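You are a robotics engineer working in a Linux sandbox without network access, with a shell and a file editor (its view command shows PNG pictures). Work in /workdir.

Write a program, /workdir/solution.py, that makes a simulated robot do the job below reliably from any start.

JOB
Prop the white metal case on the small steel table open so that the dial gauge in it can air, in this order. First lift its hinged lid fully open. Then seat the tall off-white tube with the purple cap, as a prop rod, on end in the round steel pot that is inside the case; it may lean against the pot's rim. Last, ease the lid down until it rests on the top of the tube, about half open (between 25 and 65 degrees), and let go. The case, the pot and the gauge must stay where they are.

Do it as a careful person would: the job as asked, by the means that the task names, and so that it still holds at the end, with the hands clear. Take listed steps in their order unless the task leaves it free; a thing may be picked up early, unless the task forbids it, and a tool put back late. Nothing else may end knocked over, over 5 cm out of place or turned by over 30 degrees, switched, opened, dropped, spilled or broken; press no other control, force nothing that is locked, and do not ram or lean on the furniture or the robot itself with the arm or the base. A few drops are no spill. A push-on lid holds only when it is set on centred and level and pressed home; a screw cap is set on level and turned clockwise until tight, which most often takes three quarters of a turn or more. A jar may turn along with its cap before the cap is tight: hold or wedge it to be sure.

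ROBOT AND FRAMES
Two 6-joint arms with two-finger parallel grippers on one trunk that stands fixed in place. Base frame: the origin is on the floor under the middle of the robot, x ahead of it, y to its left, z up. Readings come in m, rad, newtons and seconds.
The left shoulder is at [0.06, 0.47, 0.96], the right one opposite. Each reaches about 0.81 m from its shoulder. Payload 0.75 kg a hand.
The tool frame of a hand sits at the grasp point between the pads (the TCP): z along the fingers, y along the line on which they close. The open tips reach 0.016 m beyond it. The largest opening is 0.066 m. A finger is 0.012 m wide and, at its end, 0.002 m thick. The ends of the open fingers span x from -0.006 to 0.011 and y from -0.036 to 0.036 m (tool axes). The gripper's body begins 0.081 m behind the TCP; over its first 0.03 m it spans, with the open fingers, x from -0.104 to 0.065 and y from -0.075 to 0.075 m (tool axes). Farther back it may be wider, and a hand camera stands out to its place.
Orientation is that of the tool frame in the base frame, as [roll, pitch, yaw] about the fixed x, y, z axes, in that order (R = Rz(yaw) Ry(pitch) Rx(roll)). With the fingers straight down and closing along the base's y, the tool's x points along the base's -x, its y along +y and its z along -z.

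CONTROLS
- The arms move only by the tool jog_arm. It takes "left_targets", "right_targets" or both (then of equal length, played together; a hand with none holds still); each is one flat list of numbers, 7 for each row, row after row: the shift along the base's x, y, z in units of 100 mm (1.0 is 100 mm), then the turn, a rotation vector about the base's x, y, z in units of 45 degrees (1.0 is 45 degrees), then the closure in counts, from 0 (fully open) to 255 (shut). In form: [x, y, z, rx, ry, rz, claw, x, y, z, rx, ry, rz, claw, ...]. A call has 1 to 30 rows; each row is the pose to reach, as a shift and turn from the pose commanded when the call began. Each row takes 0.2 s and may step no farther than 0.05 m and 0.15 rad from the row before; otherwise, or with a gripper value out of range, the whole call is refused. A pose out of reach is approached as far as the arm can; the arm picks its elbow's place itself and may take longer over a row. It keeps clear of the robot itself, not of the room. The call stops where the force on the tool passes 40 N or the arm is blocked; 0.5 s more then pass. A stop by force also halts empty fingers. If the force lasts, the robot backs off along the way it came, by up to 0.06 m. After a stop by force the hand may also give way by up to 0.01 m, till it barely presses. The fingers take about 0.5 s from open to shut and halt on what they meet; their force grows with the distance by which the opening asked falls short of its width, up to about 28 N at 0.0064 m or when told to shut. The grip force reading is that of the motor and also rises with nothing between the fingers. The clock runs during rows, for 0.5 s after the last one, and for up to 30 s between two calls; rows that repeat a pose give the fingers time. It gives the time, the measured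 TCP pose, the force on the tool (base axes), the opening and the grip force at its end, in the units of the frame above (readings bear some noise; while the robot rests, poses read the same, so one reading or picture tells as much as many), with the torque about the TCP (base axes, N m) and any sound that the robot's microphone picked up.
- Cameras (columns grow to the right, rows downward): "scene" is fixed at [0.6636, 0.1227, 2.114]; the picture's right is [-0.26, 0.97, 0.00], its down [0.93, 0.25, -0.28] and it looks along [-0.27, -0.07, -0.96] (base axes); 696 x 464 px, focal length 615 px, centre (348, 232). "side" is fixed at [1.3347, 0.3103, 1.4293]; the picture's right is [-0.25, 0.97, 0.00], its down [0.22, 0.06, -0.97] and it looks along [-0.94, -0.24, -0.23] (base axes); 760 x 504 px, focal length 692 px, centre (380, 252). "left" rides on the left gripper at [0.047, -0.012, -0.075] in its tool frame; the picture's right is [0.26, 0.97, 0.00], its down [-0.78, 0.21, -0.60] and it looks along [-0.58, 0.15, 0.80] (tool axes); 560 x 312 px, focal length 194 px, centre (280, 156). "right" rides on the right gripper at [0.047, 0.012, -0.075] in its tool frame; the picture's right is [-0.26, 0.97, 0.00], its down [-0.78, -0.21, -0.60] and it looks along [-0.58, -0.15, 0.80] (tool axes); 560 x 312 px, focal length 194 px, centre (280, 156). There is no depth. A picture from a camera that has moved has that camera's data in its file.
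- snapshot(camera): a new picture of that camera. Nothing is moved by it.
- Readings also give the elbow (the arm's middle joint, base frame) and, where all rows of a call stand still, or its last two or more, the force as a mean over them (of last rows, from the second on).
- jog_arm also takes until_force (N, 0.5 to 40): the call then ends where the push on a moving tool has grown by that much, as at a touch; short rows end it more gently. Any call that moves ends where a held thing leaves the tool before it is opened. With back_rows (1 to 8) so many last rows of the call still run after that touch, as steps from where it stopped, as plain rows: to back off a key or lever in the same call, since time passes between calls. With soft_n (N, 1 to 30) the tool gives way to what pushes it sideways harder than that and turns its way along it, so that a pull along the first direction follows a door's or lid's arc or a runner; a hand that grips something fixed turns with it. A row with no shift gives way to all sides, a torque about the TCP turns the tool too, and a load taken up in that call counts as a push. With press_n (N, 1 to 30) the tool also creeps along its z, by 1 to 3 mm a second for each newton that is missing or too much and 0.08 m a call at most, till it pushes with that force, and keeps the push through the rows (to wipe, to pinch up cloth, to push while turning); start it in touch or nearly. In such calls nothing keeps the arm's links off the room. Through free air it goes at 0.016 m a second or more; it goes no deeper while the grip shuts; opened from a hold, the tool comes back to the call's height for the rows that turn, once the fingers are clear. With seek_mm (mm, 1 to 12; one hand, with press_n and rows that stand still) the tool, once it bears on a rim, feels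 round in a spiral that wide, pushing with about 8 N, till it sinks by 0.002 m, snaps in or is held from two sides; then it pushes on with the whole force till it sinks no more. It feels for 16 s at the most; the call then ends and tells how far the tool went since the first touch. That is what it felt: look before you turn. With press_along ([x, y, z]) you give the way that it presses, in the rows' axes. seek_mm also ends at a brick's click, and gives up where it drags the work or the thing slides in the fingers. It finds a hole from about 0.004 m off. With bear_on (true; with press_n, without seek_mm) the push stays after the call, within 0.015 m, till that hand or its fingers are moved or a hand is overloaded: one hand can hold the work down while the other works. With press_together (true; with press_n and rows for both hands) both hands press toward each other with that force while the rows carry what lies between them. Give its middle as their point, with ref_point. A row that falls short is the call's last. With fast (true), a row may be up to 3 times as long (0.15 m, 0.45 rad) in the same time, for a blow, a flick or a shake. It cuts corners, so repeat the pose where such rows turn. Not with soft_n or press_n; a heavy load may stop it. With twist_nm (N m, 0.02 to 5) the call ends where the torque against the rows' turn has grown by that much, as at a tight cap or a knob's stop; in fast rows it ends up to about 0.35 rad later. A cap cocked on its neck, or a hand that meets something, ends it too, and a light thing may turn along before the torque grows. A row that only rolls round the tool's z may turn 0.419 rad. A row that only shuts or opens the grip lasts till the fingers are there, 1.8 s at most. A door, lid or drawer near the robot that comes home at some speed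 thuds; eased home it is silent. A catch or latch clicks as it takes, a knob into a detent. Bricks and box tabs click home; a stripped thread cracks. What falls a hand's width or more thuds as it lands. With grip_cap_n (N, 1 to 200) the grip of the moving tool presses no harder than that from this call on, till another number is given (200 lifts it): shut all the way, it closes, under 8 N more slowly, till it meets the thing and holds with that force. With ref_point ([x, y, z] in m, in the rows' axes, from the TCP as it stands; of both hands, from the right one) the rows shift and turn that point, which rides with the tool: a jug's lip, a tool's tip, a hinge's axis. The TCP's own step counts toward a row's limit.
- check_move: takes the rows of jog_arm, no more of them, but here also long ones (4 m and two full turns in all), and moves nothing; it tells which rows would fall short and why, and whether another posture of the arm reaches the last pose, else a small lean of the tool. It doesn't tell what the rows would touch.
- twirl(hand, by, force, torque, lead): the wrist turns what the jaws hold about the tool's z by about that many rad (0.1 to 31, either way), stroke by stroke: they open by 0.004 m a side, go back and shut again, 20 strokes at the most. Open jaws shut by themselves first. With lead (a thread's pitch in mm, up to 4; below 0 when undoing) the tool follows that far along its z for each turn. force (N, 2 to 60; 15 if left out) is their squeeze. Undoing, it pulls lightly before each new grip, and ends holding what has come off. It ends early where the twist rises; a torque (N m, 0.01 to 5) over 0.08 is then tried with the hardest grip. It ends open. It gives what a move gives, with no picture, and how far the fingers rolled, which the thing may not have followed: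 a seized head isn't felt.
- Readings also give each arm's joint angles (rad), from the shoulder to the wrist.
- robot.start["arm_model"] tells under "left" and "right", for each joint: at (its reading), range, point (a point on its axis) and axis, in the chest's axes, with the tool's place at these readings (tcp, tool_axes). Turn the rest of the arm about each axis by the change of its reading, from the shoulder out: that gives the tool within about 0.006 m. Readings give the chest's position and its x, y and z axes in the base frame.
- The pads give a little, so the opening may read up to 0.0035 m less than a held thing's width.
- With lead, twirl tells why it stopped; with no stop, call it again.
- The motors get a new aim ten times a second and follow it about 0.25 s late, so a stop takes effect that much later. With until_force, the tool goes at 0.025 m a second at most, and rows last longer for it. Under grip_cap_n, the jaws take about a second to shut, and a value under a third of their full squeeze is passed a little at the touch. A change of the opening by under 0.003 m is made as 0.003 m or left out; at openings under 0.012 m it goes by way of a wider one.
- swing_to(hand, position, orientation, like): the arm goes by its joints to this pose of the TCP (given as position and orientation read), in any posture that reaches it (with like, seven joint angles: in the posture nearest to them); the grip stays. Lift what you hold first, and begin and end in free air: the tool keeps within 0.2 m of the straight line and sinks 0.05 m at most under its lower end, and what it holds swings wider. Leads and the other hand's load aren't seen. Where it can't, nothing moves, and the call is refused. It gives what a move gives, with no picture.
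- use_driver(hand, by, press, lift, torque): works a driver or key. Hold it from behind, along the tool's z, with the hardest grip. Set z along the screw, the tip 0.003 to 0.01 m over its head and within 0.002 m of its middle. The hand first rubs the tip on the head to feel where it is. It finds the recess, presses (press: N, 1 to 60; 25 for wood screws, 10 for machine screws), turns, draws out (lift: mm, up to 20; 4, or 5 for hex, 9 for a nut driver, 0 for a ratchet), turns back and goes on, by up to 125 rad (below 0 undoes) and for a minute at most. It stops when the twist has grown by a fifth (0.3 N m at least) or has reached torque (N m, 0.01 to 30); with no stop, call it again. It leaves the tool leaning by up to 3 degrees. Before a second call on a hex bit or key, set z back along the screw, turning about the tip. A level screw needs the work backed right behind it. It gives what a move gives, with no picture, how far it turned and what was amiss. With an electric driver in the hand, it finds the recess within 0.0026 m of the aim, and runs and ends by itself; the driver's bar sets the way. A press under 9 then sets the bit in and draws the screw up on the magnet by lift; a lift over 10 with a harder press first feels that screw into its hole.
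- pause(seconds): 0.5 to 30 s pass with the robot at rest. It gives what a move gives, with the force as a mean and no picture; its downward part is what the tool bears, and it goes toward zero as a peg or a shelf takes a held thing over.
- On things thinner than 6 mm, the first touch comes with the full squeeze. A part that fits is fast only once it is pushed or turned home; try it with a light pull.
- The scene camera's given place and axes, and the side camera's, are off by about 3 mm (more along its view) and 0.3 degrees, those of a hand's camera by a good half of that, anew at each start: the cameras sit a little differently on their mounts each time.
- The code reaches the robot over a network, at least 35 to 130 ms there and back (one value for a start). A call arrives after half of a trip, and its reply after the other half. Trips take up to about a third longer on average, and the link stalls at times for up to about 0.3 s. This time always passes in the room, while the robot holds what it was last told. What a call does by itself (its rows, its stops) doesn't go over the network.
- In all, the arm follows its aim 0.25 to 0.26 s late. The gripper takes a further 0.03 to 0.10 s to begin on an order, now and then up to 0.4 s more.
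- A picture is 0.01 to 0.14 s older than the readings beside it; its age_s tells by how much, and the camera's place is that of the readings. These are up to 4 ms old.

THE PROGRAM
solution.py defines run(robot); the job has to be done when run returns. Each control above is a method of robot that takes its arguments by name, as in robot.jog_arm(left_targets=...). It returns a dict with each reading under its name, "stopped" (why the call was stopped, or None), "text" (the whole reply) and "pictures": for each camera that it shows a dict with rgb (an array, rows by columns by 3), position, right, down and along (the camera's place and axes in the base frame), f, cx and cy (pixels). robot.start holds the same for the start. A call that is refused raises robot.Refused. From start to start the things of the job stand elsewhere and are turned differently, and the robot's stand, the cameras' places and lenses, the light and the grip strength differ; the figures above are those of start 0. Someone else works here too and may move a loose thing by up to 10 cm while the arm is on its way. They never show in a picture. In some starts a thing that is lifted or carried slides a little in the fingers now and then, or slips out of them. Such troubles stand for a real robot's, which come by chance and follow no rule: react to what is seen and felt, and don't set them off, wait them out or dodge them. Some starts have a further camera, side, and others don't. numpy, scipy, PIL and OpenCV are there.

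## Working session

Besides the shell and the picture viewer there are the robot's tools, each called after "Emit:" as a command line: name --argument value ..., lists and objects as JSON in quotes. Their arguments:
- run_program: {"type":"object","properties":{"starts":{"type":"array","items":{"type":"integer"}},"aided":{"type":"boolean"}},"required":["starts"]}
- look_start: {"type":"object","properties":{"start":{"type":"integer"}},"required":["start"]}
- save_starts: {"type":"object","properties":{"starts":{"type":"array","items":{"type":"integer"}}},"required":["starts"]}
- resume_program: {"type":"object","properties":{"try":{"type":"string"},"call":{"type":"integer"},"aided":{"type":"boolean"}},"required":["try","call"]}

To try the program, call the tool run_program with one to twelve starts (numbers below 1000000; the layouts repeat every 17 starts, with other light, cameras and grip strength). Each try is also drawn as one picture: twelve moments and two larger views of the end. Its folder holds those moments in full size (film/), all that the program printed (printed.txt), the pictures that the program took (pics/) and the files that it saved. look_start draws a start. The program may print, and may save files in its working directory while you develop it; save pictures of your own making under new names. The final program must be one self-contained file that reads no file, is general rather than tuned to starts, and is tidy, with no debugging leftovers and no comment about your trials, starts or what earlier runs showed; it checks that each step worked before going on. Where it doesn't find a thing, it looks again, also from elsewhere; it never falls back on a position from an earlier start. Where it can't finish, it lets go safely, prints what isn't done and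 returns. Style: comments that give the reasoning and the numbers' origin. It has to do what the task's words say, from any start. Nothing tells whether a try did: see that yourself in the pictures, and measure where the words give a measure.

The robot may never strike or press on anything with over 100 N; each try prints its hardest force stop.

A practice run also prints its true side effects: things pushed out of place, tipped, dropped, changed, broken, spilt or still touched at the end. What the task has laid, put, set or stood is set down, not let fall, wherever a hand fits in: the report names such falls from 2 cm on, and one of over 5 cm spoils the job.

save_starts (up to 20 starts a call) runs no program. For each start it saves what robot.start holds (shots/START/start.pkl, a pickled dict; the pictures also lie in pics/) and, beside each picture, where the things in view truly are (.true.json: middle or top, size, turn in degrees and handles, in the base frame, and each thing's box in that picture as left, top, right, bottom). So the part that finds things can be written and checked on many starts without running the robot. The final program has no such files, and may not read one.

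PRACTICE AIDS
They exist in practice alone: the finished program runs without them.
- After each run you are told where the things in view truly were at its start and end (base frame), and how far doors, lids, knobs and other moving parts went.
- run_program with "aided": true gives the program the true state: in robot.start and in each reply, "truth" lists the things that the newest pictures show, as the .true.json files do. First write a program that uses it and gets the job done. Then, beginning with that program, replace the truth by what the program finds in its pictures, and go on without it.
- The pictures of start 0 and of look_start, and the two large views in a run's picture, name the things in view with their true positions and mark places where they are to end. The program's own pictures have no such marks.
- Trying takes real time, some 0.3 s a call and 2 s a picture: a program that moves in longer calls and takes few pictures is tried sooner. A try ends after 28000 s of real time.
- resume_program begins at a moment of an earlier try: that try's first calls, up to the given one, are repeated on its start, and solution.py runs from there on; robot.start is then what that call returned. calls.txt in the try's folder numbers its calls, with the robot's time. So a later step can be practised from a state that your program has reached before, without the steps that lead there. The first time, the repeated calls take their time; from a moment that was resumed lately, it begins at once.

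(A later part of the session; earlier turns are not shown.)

Emit:
run_program --starts '[119,120,121,122,123,124,125,126,127,128,129,130]' --aided false

```text
start 119: the program ran to its end; ended at 118 s after 76 calls; force stops 0; side effects: none; picture: runs/026_start119/film.png
truly, at the start (base frame, m): gauge case lid middle [0.542, 0.001, 1.063], turned to -0.0 degrees (shut 0.0, open 100.0); grease cartridge middle [0.61, 0.185, 1.025], turned 156.0 degrees
truly, at the end (base frame, m): gauge case lid middle [0.544, -0.01, 1.122], turned to 43.4 degrees (shut 0.0, open 100.0); grease cartridge middle [0.476, 0.047, 1.04], turned 134.0 degrees; gauge case middle [0.544, 0.014, 0.982], turned -180.0 degrees; oil pot middle [0.474, 0.022, 0.967], turned 91.0 degrees; dial indicator middle [0.626, 0.002, 0.936], turned 90.0 degrees
truly, parts that move: gauge case lid turns from 0 (shut) to 100 (open) degrees: -0 at the start, -0 to 99.9 on the way, 43.4 at the end
Done: the lid rests on the tube at 43 degrees.

start 120: the program ran to its end; ended at 120 s after 74 calls; force stops 0; side effects: none; picture: runs/026_start120/film.png
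truly, at the start (base frame, m): gauge case lid middle [0.507, 0.001, 1.063], turned to -0.0 degrees (shut 0.0, open 100.0); grease cartridge middle [0.511, 0.197, 1.025], turned -75.0 degrees; bronze bush middle [0.647, 0.3, 0.94], turned 90.0 degrees
truly, at the end (base frame, m): gauge case lid middle [0.508, -0.011, 1.122], turned to 43.3 degrees (shut 0.0, open 100.0); grease cartridge middle [0.436, 0.045, 1.04], turned -73.0 degrees; gauge case middle [0.508, 0.013, 0.982], turned -180.0 degrees; oil pot middle [0.438, 0.02, 0.966], turned 90.0 degrees; dial indicator middle [0.591, 0.001, 0.936], turned 90.0 degrees
truly, parts that move: gauge case lid turns from 0 (shut) to 100 (open) degrees: -0 at the start, -0 to 100 on the way, 43.3 at the end
Done: the lid rests on the tube at 43 degrees.

start 121: the program ran to its end; ended at 119 s after 74 calls; force stops 0; side effects: none; picture: runs/026_start121/film.png
truly, at the start (base frame, m): gauge case lid middle [0.46, 0.002, 1.063], turned to -0.0 degrees (shut 0.0, open 100.0); grease cartridge middle [0.356, 0.18, 1.025], turned -7.0 degrees; bronze bush middle [0.6, 0.301, 0.94], turned 90.0 degrees
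truly, at the end (base frame, m): gauge case lid middle [0.461, -0.009, 1.123], turned to 44.3 degrees (shut 0.0, open 100.0); grease cartridge middle [0.392, 0.05, 1.04], turned -10.0 degrees; oil pot top [0.391, 0.025, 0.934], turned 91.0 degrees; gauge case middle [0.461, 0.016, 0.982], turned 180.0 degrees; oil pot middle [0.391, 0.027, 0.968], turned 91.0 degrees; dial indicator middle [0.543, 0.003, 0.936], turned 90.0 degrees; bronze bush middle [0.6, 0.301, 0.94], turned 90.0 degrees
truly, parts that move: gauge case lid turns from 0 (shut) to 100 (open) degrees: -0 at the start, -0 to 100 on the way, 44.3 at the end
Done: the lid rests on the tube at 44 degrees.

start 122: the program ran to its end; ended at 116 s after 75 calls; force stops 0; side effects: none; picture: runs/026_start122/film.png
truly, at the start (base frame, m): gauge case lid middle [0.405, 0.001, 1.063], turned to -0.0 degrees (shut 0.0, open 100.0); grease cartridge middle [0.436, 0.303, 1.025], turned -171.0 degrees; bronze bush middle [0.545, 0.3, 0.94], turned 90.0 degrees
truly, at the end (base frame, m): gauge case lid middle [0.406, -0.011, 1.122], turned to 43.5 degrees (shut 0.0, open 100.0); grease cartridge middle [0.335, 0.047, 1.04], turned -170.0 degrees; gauge case middle [0.406, 0.014, 0.982], turned 180.0 degrees; oil pot middle [0.336, 0.023, 0.966], turned 90.0 degrees; dial indicator middle [0.488, 0.001, 0.936], turned 90.0 degrees; bronze bush middle [0.545, 0.3, 0.94], turned 90.0 degrees
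truly, parts that move: gauge case lid turns from 0 (shut) to 100 (open) degrees: -0 at the start, -0 to 99.6 on the way, 43.5 at the end
Done: the lid rests on the tube at 43 degrees.

start 123: the program ran to its end; ended at 117 s after 75 calls; force stops 0; side effects: none; picture: runs/026_start123/film.png
truly, at the start (base frame, m): gauge case lid middle [0.46, -0.098, 1.063], turned to -0.0 degrees (shut 0.0, open 100.0); grease cartridge middle [0.322, 0.174, 1.025], turned 31.0 degrees; gauge case middle [0.46, -0.086, 0.982], turned -180.0 degrees; oil pot middle [0.39, -0.079, 0.966], turned 90.0 degrees
truly, at the end (base frame, m): gauge case lid middle [0.461, -0.107, 1.121], turned to 42.7 degrees (shut 0.0, open 100.0); grease cartridge middle [0.395, -0.049, 1.04], turned 29.0 degrees; gauge case middle [0.461, -0.084, 0.982], turned 180.0 degrees; oil pot middle [0.392, -0.073, 0.968], turned 91.0 degrees; dial indicator middle [0.543, -0.097, 0.936], turned 90.0 degrees; bronze bush middle [0.6, 0.201, 0.94], turned 90.0 degrees
truly, parts that move: gauge case lid turns from 0 (shut) to 100 (open) degrees: -0 at the start, -0 to 100 on the way, 42.7 at the end
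Done: the lid rests on the tube at 42 degrees.

start 124: the program ran to its end; ended at 117 s after 78 calls; force stops 0; side effects: none; picture: runs/026_start124/film.png
truly, at the start (base frame, m): gauge case lid middle [0.56, -0.051, 1.063], turned to -0.0 degrees (shut 0.0, open 100.0); grease cartridge middle [0.551, 0.2, 1.025], turned 99.0 degrees
truly, at the end (base frame, m): gauge case lid middle [0.562, -0.062, 1.121], turned to 42.7 degrees (shut 0.0, open 100.0); grease cartridge middle [0.484, -0.006, 1.04], turned 105.0 degrees; gauge case middle [0.562, -0.039, 0.982], turned -180.0 degrees; oil pot middle [0.491, -0.03, 0.967], turned 90.0 degrees; dial indicator middle [0.644, -0.051, 0.936], turned 90.0 degrees
truly, parts that move: gauge case lid turns from 0 (shut) to 100 (open) degrees: -0 at the start, -0 to 100 on the way, 42.7 at the end
Done: the lid rests on the tube at 42 degrees.

start 125: the program ran to its end; ended at 141 s after 93 calls; force stops 0; side effects: none; picture: runs/026_start125/film.png
truly, at the start (base frame, m): gauge case lid middle [0.51, 0.018, 1.063], turned to -0.0 degrees (shut 0.0, open 100.0); grease cartridge middle [0.502, 0.176, 1.025], turned -46.0 degrees; bronze bush middle [0.65, 0.317, 0.94], turned 90.0 degrees
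truly, at the end (base frame, m): gauge case lid middle [0.511, 0.004, 1.123], turned to 43.9 degrees (shut 0.0, open 100.0); grease cartridge middle [0.436, 0.06, 1.04], turned -43.0 degrees; oil pot top [0.44, 0.035, 0.934], turned 90.0 degrees; gauge case middle [0.51, 0.028, 0.982], turned -179.0 degrees; oil pot middle [0.44, 0.037, 0.968], turned 90.0 degrees; dial indicator middle [0.593, 0.017, 0.936], turned 91.0 degrees
truly, parts that move: gauge case lid turns from 0 (shut) to 100 (open) degrees: -0 at the start, -0 to 99.1 on the way, 43.9 at the end
Done: the lid rests on the tube at 43 degrees.

start 126: the program ran to its end; ended at 128 s after 82 calls; force stops 0; side effects: none; picture: runs/026_start126/film.png
truly, at the start (base frame, m): gauge case lid middle [0.46, -0.127, 1.063], turned to -0.0 degrees (shut 0.0, open 100.0); grease cartridge middle [0.464, 0.177, 1.025], turned 101.0 degrees; oil pot middle [0.39, -0.108, 0.966], turned 90.0 degrees; gauge case middle [0.46, -0.115, 0.982], turned -180.0 degrees
truly, at the end (base frame, m): gauge case lid middle [0.457, -0.142, 1.121], turned to 42.8 degrees (shut 0.0, open 100.0); grease cartridge middle [0.381, -0.086, 1.04], turned 102.0 degrees; gauge case middle [0.457, -0.119, 0.982], turned -180.0 degrees; oil pot middle [0.387, -0.11, 0.967], turned 90.0 degrees; dial indicator middle [0.54, -0.131, 0.936], turned 90.0 degrees; bronze bush middle [0.6, 0.172, 0.94], turned 90.0 degrees
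truly, parts that move: gauge case lid turns from 0 (shut) to 100 (open) degrees: -0 at the start, -0 to 98.8 on the way, 42.8 at the end
Done: the lid rests on the tube at 43 degrees.

start 127: the program ran to its end; ended at 128 s after 78 calls; force stops 0; side effects: none; picture: runs/026_start127/film.png
truly, at the start (base frame, m): gauge case lid middle [0.46, -0.027, 1.063], turned to -0.0 degrees (shut 0.0, open 100.0); grease cartridge middle [0.347, 0.152, 1.025], turned 1.0 degrees; bronze bush middle [0.6, 0.272, 0.94], turned 90.0 degrees
truly, at the end (base frame, m): gauge case lid middle [0.462, -0.039, 1.122], turned to 43.1 degrees (shut 0.0, open 100.0); grease cartridge middle [0.394, 0.019, 1.04], turned 0.0 degrees; gauge case middle [0.461, -0.015, 0.982], turned -180.0 degrees; oil pot middle [0.392, -0.005, 0.968], turned 91.0 degrees; dial indicator middle [0.544, -0.027, 0.936], turned 90.0 degrees
truly, parts that move: gauge case lid turns from 0 (shut) to 100 (open) degrees: -0 at the start, -0 to 98.4 on the way, 43.1 at the end
Done: the lid rests on the tube at 43 degrees.

start 128: the program ran to its end; ended at 129 s after 80 calls; force stops 0; side effects: none; picture: runs/026_start128/film.png
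truly, at the start (base frame, m): gauge case lid middle [0.505, -0.049, 1.063], turned to -0.0 degrees (shut 0.0, open 100.0); grease cartridge middle [0.499, 0.129, 1.025], turned -176.0 degrees
truly, at the end (base frame, m): gauge case lid middle [0.51, -0.059, 1.121], turned to 42.3 degrees (shut 0.0, open 100.0); grease cartridge middle [0.447, -0.003, 1.04], turned -180.0 degrees; gauge case middle [0.51, -0.036, 0.982], turned -179.0 degrees; oil pot middle [0.442, -0.026, 0.967], turned 91.0 degrees; dial indicator middle [0.593, -0.047, 0.936], turned 91.0 degrees
truly, parts that move: gauge case lid turns from 0 (shut) to 100 (open) degrees: -0 at the start, -0 to 98.4 on the way, 42.3 at the end
Done: the lid rests on the tube at 42 degrees.

start 129: the program ran to its end; ended at 156 s after 91 calls; force stops 0; side effects: none; picture: runs/026_start129/film.png
truly, at the start (base frame, m): gauge case lid middle [0.51, 0.045, 1.063], turned to -0.0 degrees (shut 0.0, open 100.0); grease cartridge middle [0.437, 0.287, 1.025], turned -120.0 degrees; bronze bush middle [0.65, 0.344, 0.94], turned 90.0 degrees
truly, at the end (base frame, m): gauge case lid middle [0.51, 0.032, 1.122], turned to 43.0 degrees (shut 0.0, open 100.0); grease cartridge middle [0.435, 0.09, 1.04], turned -120.0 degrees; gauge case middle [0.51, 0.056, 0.982], turned 180.0 degrees; oil pot middle [0.438, 0.066, 0.967], turned 89.0 degrees; dial indicator middle [0.592, 0.043, 0.936], turned 90.0 degrees
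truly, parts that move: gauge case lid turns from 0 (shut) to 100 (open) degrees: -0 at the start, -0 to 100 on the way, 43 at the end
Done: the lid rests on the tube at 42 degrees.

start 130: the program ran to its end; ended at 118 s after 72 calls; force stops 0; side effects: none; picture: runs/026_start130/film.png
truly, at the start (base frame, m): gauge case lid middle [0.46, -0.014, 1.063], turned to -0.0 degrees (shut 0.0, open 100.0); grease cartridge middle [0.526, 0.171, 1.025], turned 19.0 degrees; bronze bush middle [0.6, 0.285, 0.94], turned 90.0 degrees
truly, at the end (base frame, m): gauge case lid middle [0.46, -0.028, 1.124], turned to 44.9 degrees (shut 0.0, open 100.0); grease cartridge middle [0.395, 0.029, 1.04], turned 14.0 degrees; oil pot top [0.391, 0.007, 0.933], turned 92.0 degrees; gauge case middle [0.46, -0.003, 0.982], turned -180.0 degrees; oil pot middle [0.391, 0.008, 0.967], turned 92.0 degrees; dial indicator middle [0.542, -0.015, 0.936], turned 90.0 degrees
truly, parts that move: gauge case lid turns from 0 (shut) to 100 (open) degrees: -0 at the start, -0 to 100 on the way, 44.9 at the end
Done: the lid rests on the tube at 45 degrees.
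```

Emit:
run_program --starts '[131,132,133,134,135,146,148,151,152,159,160,168]' --aided false

```text
start 131: the program ran to its end; ended at 157 s after 88 calls; force stops 0; side effects: none; picture: runs/027_start131/film.png
truly, at the start (base frame, m): gauge case lid middle [0.491, 0.101, 1.063], turned to -0.0 degrees (shut 0.0, open 100.0); grease cartridge middle [0.373, 0.346, 1.025], turned 101.0 degrees; oil pot top [0.421, 0.12, 0.932], turned 90.0 degrees; bronze bush middle [0.631, 0.4, 0.94], turned 90.0 degrees; oil pot middle [0.421, 0.12, 0.966], turned 90.0 degrees
truly, at the end (base frame, m): gauge case lid middle [0.488, 0.09, 1.124], turned to 44.7 degrees (shut 0.0, open 100.0); grease cartridge middle [0.419, 0.151, 1.039], turned 100.0 degrees; oil pot top [0.418, 0.13, 0.932], turned 86.0 degrees; gauge case middle [0.489, 0.115, 0.982], turned 178.0 degrees; oil pot middle [0.418, 0.13, 0.966], turned 86.0 degrees; dial indicator middle [0.57, 0.101, 0.936], turned 87.0 degrees
truly, parts that move: gauge case lid turns from 0 (shut) to 100 (open) degrees: -0 at the start, -0 to 99 on the way, 44.7 at the end
Done: the lid rests on the tube at 44 degrees.

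start 132: the program ran to its end; ended at 155 s after 97 calls; force stops 0; side effects: none; picture: runs/027_start132/film.png
truly, at the start (base frame, m): gauge case lid middle [0.46, -0.103, 1.063], turned to -0.0 degrees (shut 0.0, open 100.0); grease cartridge middle [0.502, 0.12, 1.025], turned 30.0 degrees; gauge case middle [0.46, -0.091, 0.982], turned -180.0 degrees; oil pot middle [0.39, -0.084, 0.966], turned 90.0 degrees
truly, at the end (base frame, m): gauge case lid middle [0.461, -0.115, 1.122], turned to 43.3 degrees (shut 0.0, open 100.0); grease cartridge middle [0.392, -0.058, 1.04], turned 22.0 degrees; gauge case middle [0.46, -0.091, 0.982], turned -180.0 degrees; oil pot middle [0.391, -0.082, 0.967], turned 91.0 degrees; dial indicator middle [0.543, -0.104, 0.936], turned 90.0 degrees; bronze bush middle [0.6, 0.196, 0.94], turned 90.0 degrees
truly, parts that move: gauge case lid turns from 0 (shut) to 100 (open) degrees: -0 at the start, -0 to 99.4 on the way, 43.3 at the end
Attempt 1 ended: the tube is not in the left hand.
Done: the lid rests on the tube at 43 degrees.

start 133: the program ran to its end; ended at 120 s after 78 calls; force stops 0; side effects: none; picture: runs/027_start133/film.png
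truly, at the start (base frame, m): gauge case lid middle [0.556, -0.049, 1.063], turned to -0.0 degrees (shut 0.0, open 100.0); grease cartridge middle [0.505, 0.141, 1.025], turned -103.0 degrees
truly, at the end (base frame, m): gauge case lid middle [0.556, -0.067, 1.123], turned to 43.8 degrees (shut 0.0, open 100.0); grease cartridge middle [0.483, -0.012, 1.04], turned -102.0 degrees; oil pot top [0.485, -0.037, 0.933], turned 92.0 degrees; gauge case middle [0.555, -0.043, 0.982], turned -178.0 degrees; oil pot middle [0.485, -0.036, 0.967], turned 92.0 degrees; dial indicator middle [0.638, -0.053, 0.936], turned 92.0 degrees
truly, parts that move: gauge case lid turns from 0 (shut) to 100 (open) degrees: -0 at the start, -0 to 98.7 on the way, 43.8 at the end
Done: the lid rests on the tube at 43 degrees.

start 134: the program ran to its end; ended at 139 s after 79 calls; force stops 1, the hardest at 40 N; side effects: none; picture: runs/027_start134/film.png
truly, at the start (base frame, m): gauge case lid middle [0.51, -0.167, 1.063], turned to -0.0 degrees (shut 0.0, open 100.0); grease cartridge middle [0.535, -0.004, 1.025], turned -64.0 degrees; oil pot middle [0.44, -0.148, 0.966], turned 90.0 degrees; gauge case middle [0.51, -0.155, 0.982], turned -180.0 degrees
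truly, at the end (base frame, m): gauge case lid middle [0.51, -0.182, 1.123], turned to 44.5 degrees (shut 0.0, open 100.0); grease cartridge middle [0.439, -0.125, 1.04], turned -76.0 degrees; gauge case middle [0.511, -0.157, 0.982], turned 180.0 degrees; oil pot middle [0.441, -0.148, 0.967], turned 90.0 degrees; dial indicator middle [0.593, -0.17, 0.936], turned 90.0 degrees; bronze bush middle [0.65, 0.132, 0.94], turned 90.0 degrees
truly, parts that move: gauge case lid turns from 0 (shut) to 100 (open) degrees: -0 at the start, -0 to 100 on the way, 44.5 at the end
Done: the lid rests on the tube at 44 degrees.

start 135: the program ran to its end; ended at 160 s after 92 calls; force stops 0; side effects: none; picture: runs/027_start135/film.png
truly, at the start (base frame, m): gauge case lid middle [0.543, 0.051, 1.063], turned to -0.0 degrees (shut 0.0, open 100.0); grease cartridge middle [0.577, 0.273, 1.025], turned 116.0 degrees
truly, at the end (base frame, m): gauge case lid middle [0.544, 0.037, 1.122], turned to 43.1 degrees (shut 0.0, open 100.0); grease cartridge middle [0.472, 0.094, 1.04], turned 107.0 degrees; gauge case middle [0.544, 0.061, 0.982], turned -180.0 degrees; oil pot middle [0.473, 0.069, 0.966], turned 89.0 degrees; dial indicator middle [0.626, 0.048, 0.936], turned 90.0 degrees
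truly, parts that move: gauge case lid turns from 0 (shut) to 100 (open) degrees: -0 at the start, -0 to 100 on the way, 43.1 at the end
Done: the lid rests on the tube at 42 degrees.

start 146: the program ran to its end; ended at 148 s after 87 calls; force stops 0; side effects: none; picture: runs/027_start146/film.png
truly, at the start (base frame, m): gauge case lid middle [0.51, 0.045, 1.063], turned to -0.0 degrees (shut 0.0, open 100.0); grease cartridge middle [0.437, 0.287, 1.025], turned -120.0 degrees; bronze bush middle [0.65, 0.344, 0.94], turned 90.0 degrees
truly, at the end (base frame, m): gauge case lid middle [0.512, 0.033, 1.122], turned to 43.6 degrees (shut 0.0, open 100.0); grease cartridge middle [0.443, 0.091, 1.04], turned -123.0 degrees; oil pot top [0.443, 0.066, 0.934], turned 91.0 degrees; gauge case middle [0.512, 0.057, 0.982], turned 180.0 degrees; oil pot middle [0.443, 0.068, 0.968], turned 91.0 degrees; dial indicator middle [0.595, 0.044, 0.936], turned 90.0 degrees
truly, parts that move: gauge case lid turns from 0 (shut) to 100 (open) degrees: -0 at the start, -0 to 100 on the way, 43.6 at the end
Done: the lid rests on the tube at 43 degrees.

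start 148: the program ran to its end; ended at 162 s after 92 calls; force stops 0; side effects: none; picture: runs/027_start148/film.png
truly, at the start (base frame, m): gauge case lid middle [0.491, 0.101, 1.063], turned to -0.0 degrees (shut 0.0, open 100.0); grease cartridge middle [0.373, 0.346, 1.025], turned 101.0 degrees; bronze bush middle [0.631, 0.4, 0.94], turned 90.0 degrees
truly, at the end (base frame, m): gauge case lid middle [0.496, 0.09, 1.122], turned to 43.2 degrees (shut 0.0, open 100.0); grease cartridge middle [0.422, 0.147, 1.04], turned 101.0 degrees; oil pot top [0.425, 0.122, 0.933], turned 89.0 degrees; gauge case middle [0.496, 0.114, 0.982], turned -180.0 degrees; oil pot middle [0.425, 0.122, 0.967], turned 89.0 degrees; dial indicator middle [0.578, 0.102, 0.936], turned 90.0 degrees; bronze bush middle [0.631, 0.4, 0.94], turned 90.0 degrees
truly, parts that move: gauge case lid turns from 0 (shut) to 100 (open) degrees: -0 at the start, -0 to 99.8 on the way, 43.2 at the end
Done: the lid rests on the tube at 43 degrees.

start 151: the program ran to its end; ended at 149 s after 81 calls; force stops 1, the hardest at 40 N; side effects: none; picture: runs/027_start151/film.png
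truly, at the start (base frame, m): gauge case lid middle [0.51, -0.167, 1.063], turned to -0.0 degrees (shut 0.0, open 100.0); grease cartridge middle [0.535, -0.004, 1.025], turned -64.0 degrees; oil pot middle [0.44, -0.148, 0.966], turned 90.0 degrees; gauge case middle [0.51, -0.155, 0.982], turned -180.0 degrees
truly, at the end (base frame, m): gauge case lid middle [0.509, -0.179, 1.121], turned to 42.7 degrees (shut 0.0, open 100.0); grease cartridge middle [0.438, -0.122, 1.04], turned -77.0 degrees; gauge case middle [0.509, -0.156, 0.982], turned 180.0 degrees; oil pot middle [0.439, -0.147, 0.966], turned 90.0 degrees; dial indicator middle [0.592, -0.169, 0.936], turned 90.0 degrees; bronze bush middle [0.65, 0.132, 0.94], turned 90.0 degrees
truly, parts that move: gauge case lid turns from 0 (shut) to 100 (open) degrees: -0 at the start, -0 to 100 on the way, 42.7 at the end
Done: the lid rests on the tube at 42 degrees.

start 152: the program ran to its end; ended at 156 s after 90 calls; force stops 0; side effects: none; picture: runs/027_start152/film.png
truly, at the start (base frame, m): gauge case lid middle [0.543, 0.051, 1.063], turned to -0.0 degrees (shut 0.0, open 100.0); grease cartridge middle [0.577, 0.273, 1.025], turned 116.0 degrees
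truly, at the end (base frame, m): gauge case lid middle [0.543, 0.039, 1.122], turned to 43.6 degrees (shut 0.0, open 100.0); grease cartridge middle [0.472, 0.097, 1.04], turned 106.0 degrees; gauge case middle [0.543, 0.063, 0.982], turned 180.0 degrees; oil pot middle [0.473, 0.072, 0.967], turned 90.0 degrees; dial indicator middle [0.626, 0.051, 0.936], turned 90.0 degrees
truly, parts that move: gauge case lid turns from 0 (shut) to 100 (open) degrees: -0 at the start, -0 to 100 on the way, 43.6 at the end
Done: the lid rests on the tube at 43 degrees.

start 159: the program ran to its end; ended at 123 s after 80 calls; force stops 0; side effects: none; picture: runs/027_start159/film.png
truly, at the start (base frame, m): gauge case lid middle [0.51, 0.018, 1.063], turned to -0.0 degrees (shut 0.0, open 100.0); grease cartridge middle [0.502, 0.176, 1.025], turned -46.0 degrees; bronze bush middle [0.65, 0.317, 0.94], turned 90.0 degrees
truly, at the end (base frame, m): gauge case lid middle [0.513, 0.008, 1.122], turned to 43.0 degrees (shut 0.0, open 100.0); grease cartridge middle [0.436, 0.064, 1.04], turned -46.0 degrees; gauge case middle [0.513, 0.031, 0.982], turned -180.0 degrees; oil pot middle [0.443, 0.04, 0.967], turned 89.0 degrees; dial indicator middle [0.596, 0.019, 0.936], turned 90.0 degrees
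truly, parts that move: gauge case lid turns from 0 (shut) to 100 (open) degrees: -0 at the start, -0 to 97.8 on the way, 43 at the end
Done: the lid rests on the tube at 43 degrees.

start 160: the program ran to its end; ended at 129 s after 84 calls; force stops 0; side effects: none; picture: runs/027_start160/film.png
truly, at the start (base frame, m): gauge case lid middle [0.46, -0.127, 1.063], turned to -0.0 degrees (shut 0.0, open 100.0); grease cartridge middle [0.464, 0.177, 1.025], turned 101.0 degrees; oil pot middle [0.39, -0.108, 0.966], turned 90.0 degrees; gauge case middle [0.46, -0.115, 0.982], turned -180.0 degrees
truly, at the end (base frame, m): gauge case lid middle [0.459, -0.141, 1.121], turned to 42.7 degrees (shut 0.0, open 100.0); grease cartridge middle [0.385, -0.085, 1.04], turned 98.0 degrees; gauge case middle [0.459, -0.117, 0.982], turned -180.0 degrees; oil pot middle [0.389, -0.109, 0.967], turned 90.0 degrees; dial indicator middle [0.542, -0.129, 0.936], turned 90.0 degrees; bronze bush middle [0.6, 0.172, 0.94], turned 90.0 degrees
truly, parts that move: gauge case lid turns from 0 (shut) to 100 (open) degrees: -0 at the start, -0 to 98.8 on the way, 42.7 at the end
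Done: the lid rests on the tube at 42 degrees.

start 168: the program ran to its end; ended at 142 s after 78 calls; force stops 0; side effects: none; picture: runs/027_start168/film.png
truly, at the start (base frame, m): gauge case lid middle [0.51, -0.167, 1.063], turned to -0.0 degrees (shut 0.0, open 100.0); grease cartridge middle [0.535, -0.004, 1.025], turned -64.0 degrees; oil pot middle [0.44, -0.148, 0.966], turned 90.0 degrees; gauge case middle [0.51, -0.155, 0.982], turned -180.0 degrees
truly, at the end (base frame, m): gauge case lid middle [0.509, -0.18, 1.123], turned to 44.3 degrees (shut 0.0, open 100.0); grease cartridge middle [0.43, -0.122, 1.04], turned -76.0 degrees; gauge case middle [0.509, -0.156, 0.982], turned 180.0 degrees; oil pot middle [0.435, -0.144, 0.967], turned 86.0 degrees; dial indicator middle [0.591, -0.169, 0.936], turned 89.0 degrees
truly, parts that move: gauge case lid turns from 0 (shut) to 100 (open) degrees: -0 at the start, -0 to 100 on the way, 44.3 at the end
Done: the lid rests on the tube at 43 degrees.
```

View /workdir/runs/026_start125/film.png

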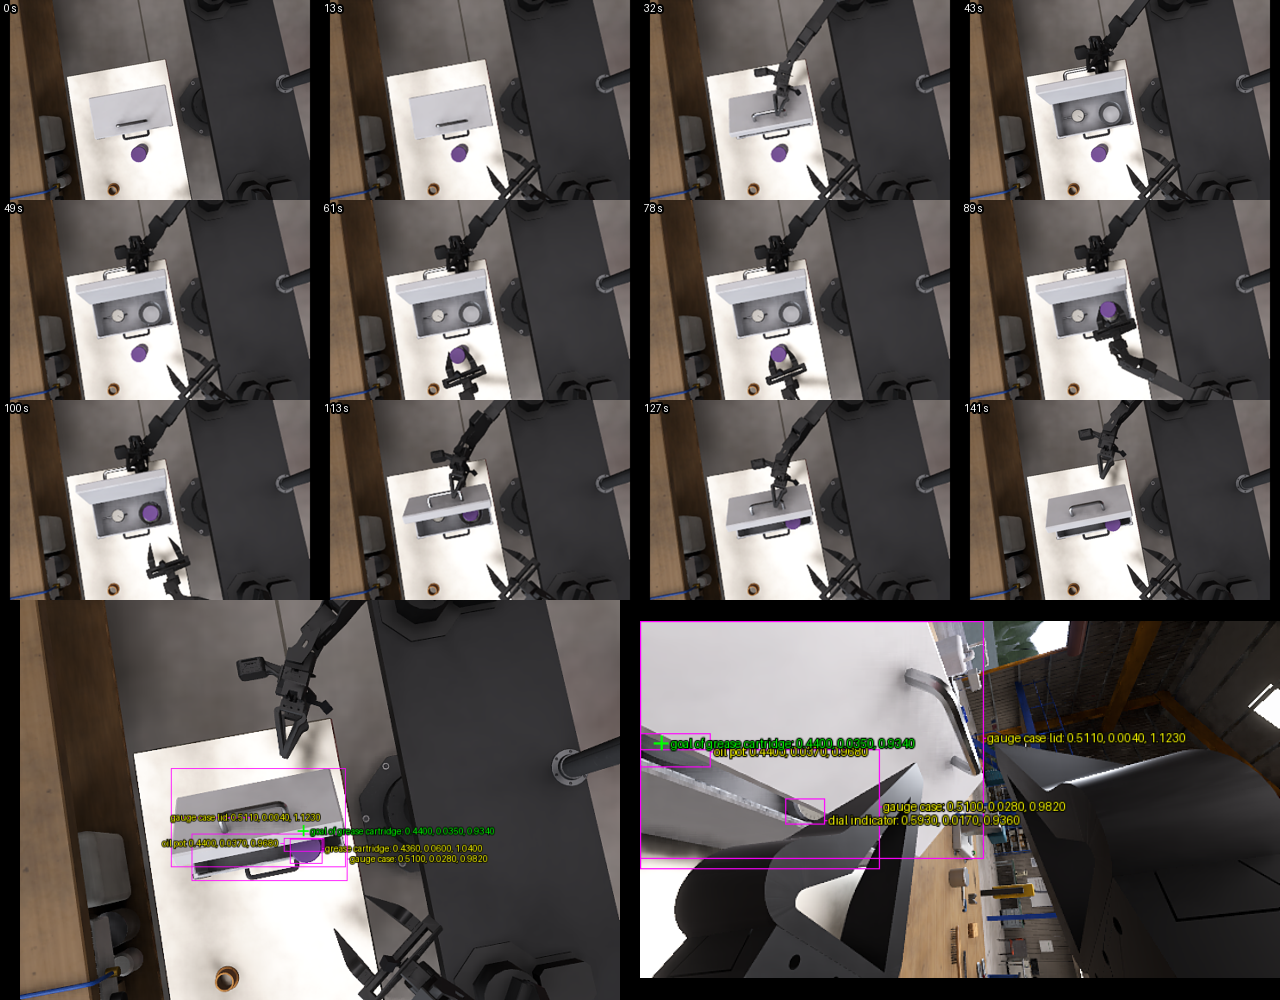

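```bash
cd /workdir && md5sum solution.py && ls runs/027_start132 && sed -n 1,200p runs/026_start125/calls.txt | cut -c1-150 | sed -n 22,60p; echo; for s in 134 151; do echo == $s; grep -n -i -E "stop|pause" runs/027_start$s/calls.txt | cut -c1-260; done
```

```text
e6fa365dd22e4e4e9e5f7065a55389f7  solution.py
calls.txt
film
film.png
pics
printed.txt
solution.py
22 42.6 s snapshot
23 42.8 s snapshot
24 44.0 s snapshot
25 44.2 s snapshot
26 44.4 s snapshot
27 49.1 s jog_arm
28 53.3 s jog_arm
29 53.3 s snapshot
30 55.2 s jog_arm
31 55.3 s snapshot
32 57.2 s jog_arm
33 58.9 s jog_arm
34 60.9 s jog_arm
35 61.0 s snapshot
36 63.8 s jog_arm
37 64.8 s jog_arm
38 66.3 s jog_arm
39 69.5 s jog_arm
40 71.0 s jog_arm
41 72.2 s jog_arm
42 72.3 s snapshot
43 74.3 s jog_arm
44 74.4 s snapshot
45 76.2 s jog_arm
46 77.8 s jog_arm
47 79.6 s jog_arm
48 79.6 s snapshot
49 83.3 s jog_arm
50 83.3 s snapshot
51 85.4 s jog_arm
52 85.4 s snapshot
53 88.5 s jog_arm
54 88.6 s snapshot
55 92.9 s jog_arm
56 92.9 s snapshot
57 94.6 s jog_arm
58 96.2 s jog_arm
59 99.7 s jog_arm
60 103.1 s jog_arm

== 134
39:39 77.5 s pause
78:78 138.4 s pause
== 151
39:39 84.9 s pause
80:80 149.0 s pause
```

View /workdir/runs/027_start132/film.png

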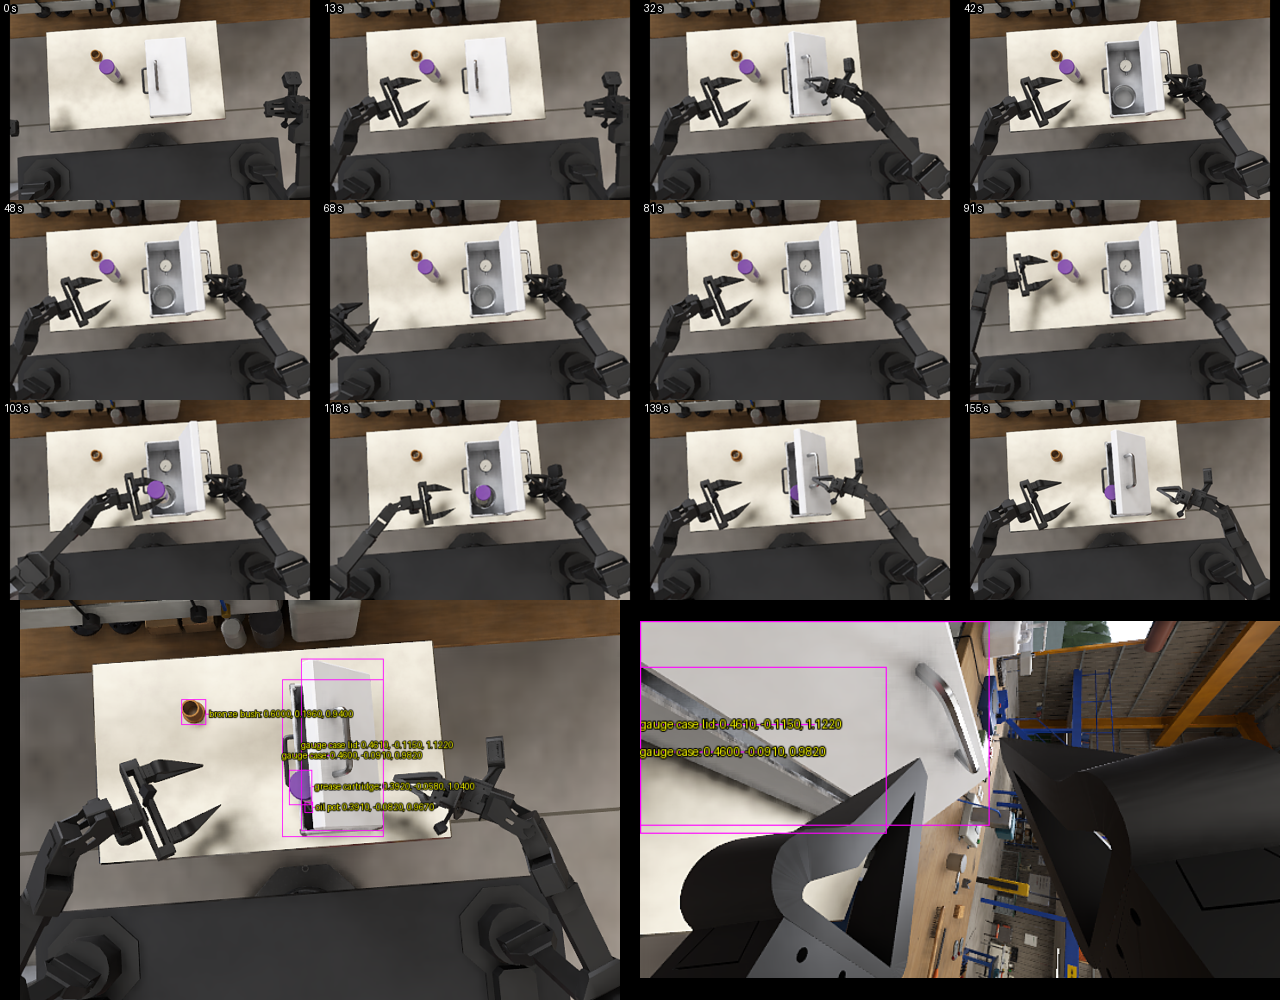

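```bash
cd /workdir && ls runs/026_start125/pics | head -8; python - <<'EOF'
import glob,os,re
for d in sorted(glob.glob('runs/02[67]_start*')):
    calls=[l.split()[-1] for l in open(d+'/calls.txt') if l.strip()]
    pics=sorted(f for f in os.listdir(d+'/pics') if f.endswith(('.png','.jpg')))
    print(d[5:].ljust(13),len(pics),''.join({'jog_arm':'-','snapshot':'o','pause':'P'}.get(c,'?') for c in calls))
EOF
```

```text
000_left.json
000_left.png
000_right.json
000_right.png
000_scene.json
000_scene.png
000_side.json
000_side.png
026_start119  40 oo--o--oo-o---o-o-o-oooooo--o-o---o-o-o-o-o----oo-o-o-o-o-o-o-o-o-o-o-o---Po
026_start120  39 oo--o--oo-o---o-o-o-oooooo--o-o---o-o-o-o-o----oo-o-o-o-o-o-o-o-o-o-o---Po
026_start121  39 oo--o--oo-o---o-o-o-oooooo--o-o---o-o-o-o-o----oo-o-o-o-o-o-o-o-o-o-o---Po
026_start122  40 oo-o--oo-o---o-o-o-oooooo--o-o---o-o-o-o-o----oo-o-o-o-o-o-o-o-o-o-o-o---Po
026_start123  40 oo-o--oo-o---o-o-o-oooooo--o-o---o-o-o-o-o----oo-o-o-o-o-o-o-o-o-o-o-o---Po
026_start124  41 oo--o--oo-o---o-o-o-oooooo--o-o---o-o-o-o-o-o----oo-o-o-o-o-o-o-o-o-o-o-o---Po
026_start125  45 oo--o--oo-o---o-o-o-oooooo--o-o---o------o-o---o-o-o-o-o----oo-o-o-o-o-o-o-o-o-o-o-o-o-o---Po
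026_start126  43 oo--o--oo-o---o-o-o-oooooo--o-o---o-o-o-o-o----oo-o-o-o-o-o-o-o-o-o-o-o-o-o-o---Po
026_start127  41 oo--o--oo-o---o-o-o-oooooo--o-o---o-o-o-o-o----oo-o-o-o-o-o-o-o-o-o-o-o-o---Po
026_start128  42 oo--o--oo-o---o-o-o-oooooo--o-o---o-o-o-o-o-o----oo-o-o-o-o-o-o-o-o-o-o-o-o---Po
026_start129  45 oo--o--oo--oo-o---o-o------o-o-o-o-oooooo--o-o---o-o-o-o-o----oo-o-o-o-o-o-o-o-o-o-o-o---Po
026_start130  38 oo--o--oo-o---o-o-o-oooooo--o-o---o-o-o-o-o----oo-o-o-o-o-o-o-o-o-o---Po
027_start131  44 oo-o--oo--oo-o---o-o------o-o-o-oooooo--o-o---o-o-o-o-o-o----oo-o-o-o-o-o-o-o-o-o-o---Po
027_start132  51 oo--o--oo-o---o-o-o-oooooo--o-o------ooo-oooooo--o-o---o-o-o-o-o----oo-o-o-o-o-o-o-o-o-o-o-o---Po
027_start133  41 oo--o--oo-o---o-o-o-oooooo--o-o---o-o-o-o-o----oo-o-o-o-o-o-o-o-o-o-o-o-o---Po
027_start134  39 oo--o--oo-o---o-o-o-oooooo----o-o---o-P--o-o-o-o----oo-o-o-o-o-o-o-o-o-o-o---Po
027_start135  45 oo--o---oo--oo-o---o-o------o-o-o-o-oooooo--o-o---o-o-o-o-o----oo-o-o-o-o-o-o-o-o-o-o-o---Po
027_start146  43 oo--o--oo--oo-o---o-o------o-o-o-o-oooooo--o-o---o-o-o-o-o----oo-o-o-o-o-o-o-o-o-o---Po
027_start148  46 oo-o--oo--oo-o---o-o------o-o-o-o-oooooo--o-o---o-o-o-o-o----oo-o-o-o-o-o-o-o-o-o-o-o-o---Po
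027_start151  40 oo--o--oo-o---o-o-o-oooooo----o-o---o-P--o-o-o-o----oo-o-o-o-o-o-o-o-o-o-o-o---Po
027_start152  44 oo--o---oo--oo-o---o-o------o-o-o-o-oooooo--o-o---o-o-o-o-o----oo-o-o-o-o-o-o-o-o-o-o---Po
027_start159  42 oo--o--oo-o---o-o-o-oooooo--o-o---o-o-o-o-o----oo-o-o-o-o-o-o-o-o-o-o-o-o-o---Po
027_start160  44 oo--o--oo-o---o-o-o-oooooo--o-o---o-o-o-o-o-o----oo-o-o-o-o-o-o-o-o-o-o-o-o-o-o---Po
027_start168  39 oo--o--oo-o---o-o-o-oooooo----o-o---o-o-o-o-o-o------oo-o-o-o-o-o-o-o-o-o---Po
```

```bash
cd /workdir && ls runs/026_start125/pics/*.png | xargs -n1 basename | tr '\n' ' '; echo; ls runs/027_start132/pics/*.png | xargs -n1 basename | tr '\n' ' '; echo; ls runs/027_start134/pics/*.png | xargs -n1 basename | tr '\n' ' '
```

```text
000_left.png 000_right.png 000_scene.png 000_side.png 001_scene.png 002_side.png 006_left.png 010_left.png 011_right.png 013_right.png 018_left.png 020_left.png 023_left.png 025_left.png 026_scene.png 027_left.png 028_scene.png 029_side.png 030_left.png 034_left.png 037_left.png 042_left.png 051_left.png 053_left.png 058_left.png 061_left.png 063_left.png 066_left.png 068_left.png 075_left.png 076_left.png 079_left.png 081_left.png 083_left.png 086_left.png 088_left.png 090_left.png 093_left.png 095_left.png 097_left.png 099_left.png 102_left.png 104_left.png 106_left.png 112_left.png 
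000_left.png 000_right.png 000_scene.png 000_side.png 001_scene.png 002_side.png 006_left.png 010_left.png 011_right.png 013_right.png 019_left.png 021_left.png 024_left.png 026_left.png 027_scene.png 028_left.png 029_scene.png 030_side.png 031_left.png 035_left.png 038_left.png 047_left.png 048_scene.png 049_side.png 052_left.png 053_scene.png 054_left.png 055_scene.png 056_side.png 057_left.png 061_left.png 063_left.png 068_left.png 071_left.png 073_left.png 075_left.png 078_left.png 084_left.png 085_left.png 087_left.png 090_left.png 092_left.png 094_left.png 097_left.png 099_left.png 101_left.png 104_left.png 106_left.png 108_left.png 110_left.png 116_left.png 
000_left.png 000_right.png 000_scene.png 000_side.png 001_scene.png 002_side.png 006_left.png 010_left.png 011_right.png 014_right.png 019_left.png 021_left.png 024_left.png 026_left.png 027_scene.png 028_left.png 029_scene.png 030_side.png 031_left.png 038_left.png 041_left.png 046_left.png 052_left.png 054_left.png 057_left.png 059_left.png 066_left.png 067_left.png 070_left.png 072_left.png 074_left.png 077_left.png 079_left.png 081_left.png 084_left.png 086_left.png 088_left.png 090_left.png 097_left.png 
```

```bash
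cd /workdir && python - <<'EOF'
from PIL import Image, ImageDraw
items=[('026_start125','037'),('026_start125','042'),('026_start125','058'),('027_start132','038'),('027_start132','047'),('027_start132','068'),('027_start134','046'),('027_start134','052'),('027_start134','054')]
W=Image.new('RGB',(560*3,312*3))
for k,(d,n) in enumerate(items):
    im=Image.open(f'runs/{d}/pics/{n}_left.png').convert('RGB').resize((560,312)); ImageDraw.Draw(im).text((4,4),f'{d} {n}',fill=(255,0,0))
    W.paste(im,(560*(k%3),312*(k//3)))
W.save('pics/final_check.png')
EOF
```

```text
(no output)
```

View /workdir/pics/final_check.png

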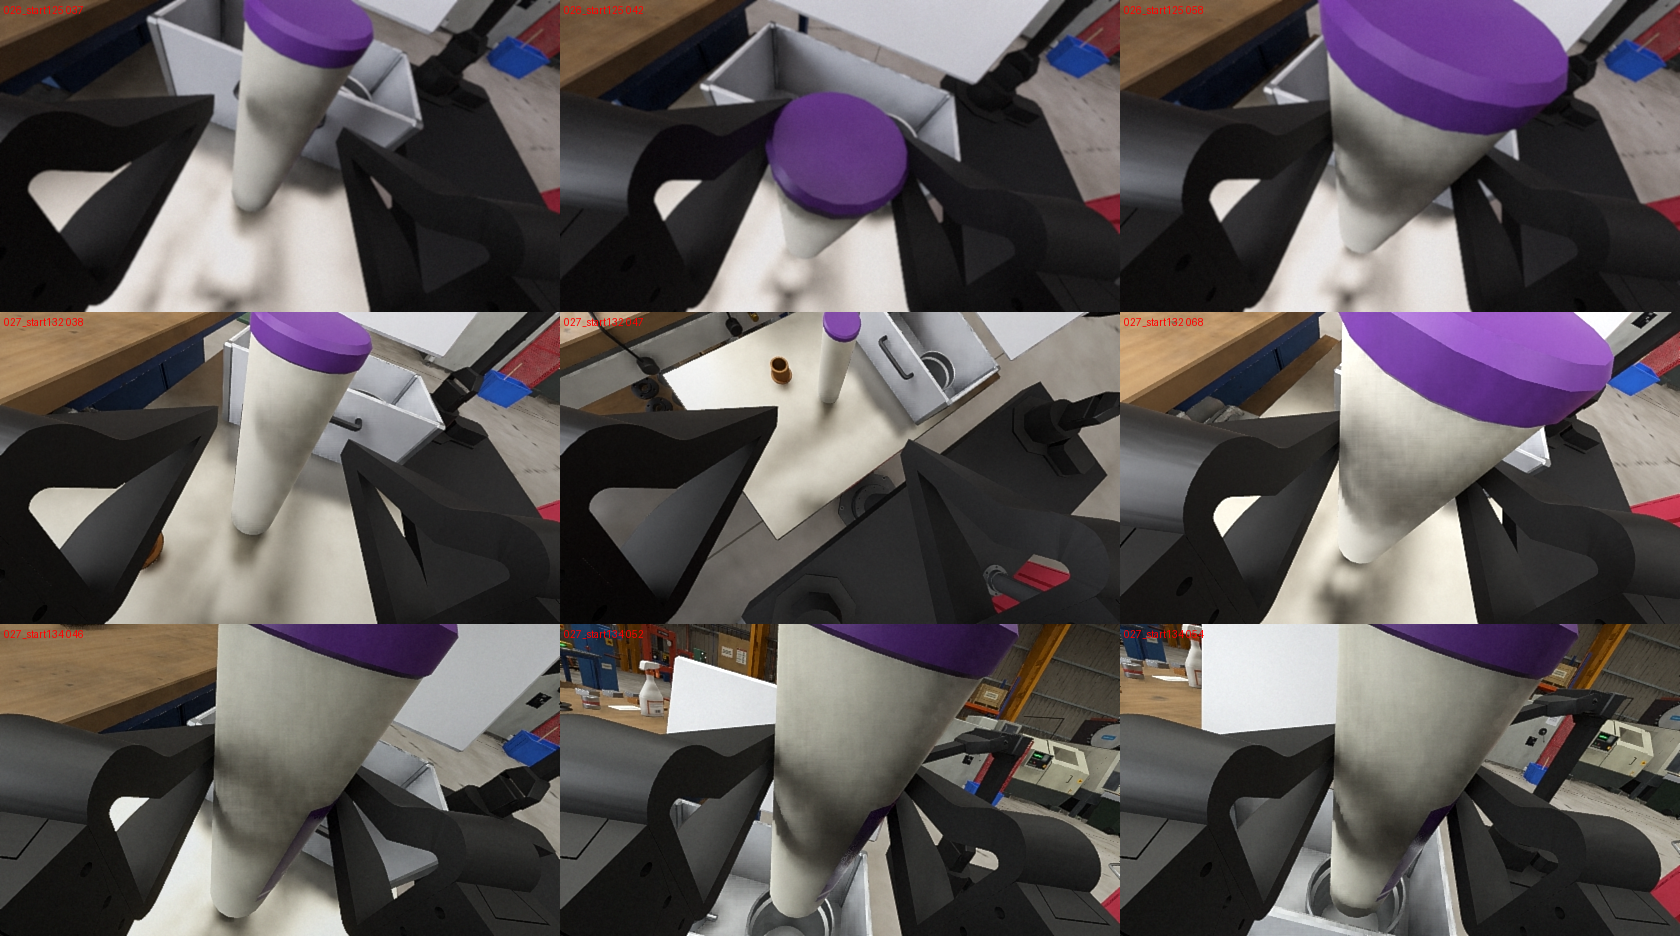

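```bash
cd /workdir && sed -n 29,40p runs/027_start132/calls.txt; echo; sed -n 51,58p runs/027_start132/calls.txt; echo; sed -n 34,42p runs/027_start134/calls.txt; cmp solution.py runs/027_start132/solution.py && echo same file; cat runs/02[67]_start*/printed.txt | sort | uniq -c
```

```text
29 52.4 s snapshot
30 54.3 s jog_arm
31 54.4 s snapshot
32 56.3 s jog_arm
33 57.8 s jog_arm
34 59.4 s jog_arm
35 61.0 s jog_arm
36 63.8 s jog_arm
37 67.9 s jog_arm
38 68.0 s snapshot
39 68.1 s snapshot
40 68.2 s snapshot

51 93.2 s jog_arm
52 93.3 s snapshot
53 95.2 s jog_arm
54 96.8 s jog_arm
55 98.3 s jog_arm
56 98.4 s snapshot
57 102.7 s jog_arm
58 102.7 s snapshot

34 70.7 s jog_arm
35 72.3 s jog_arm
36 73.9 s jog_arm
37 74.0 s snapshot
38 76.4 s jog_arm
39 77.5 s pause
40 84.2 s jog_arm
41 85.8 s jog_arm
42 85.9 s snapshot
same file
      1 Attempt 1 ended: the tube is not in the left hand.
      7 Done: the lid rests on the tube at 42 degrees.
     13 Done: the lid rests on the tube at 43 degrees.
      3 Done: the lid rests on the tube at 44 degrees.
      1 Done: the lid rests on the tube at 45 degrees.
```

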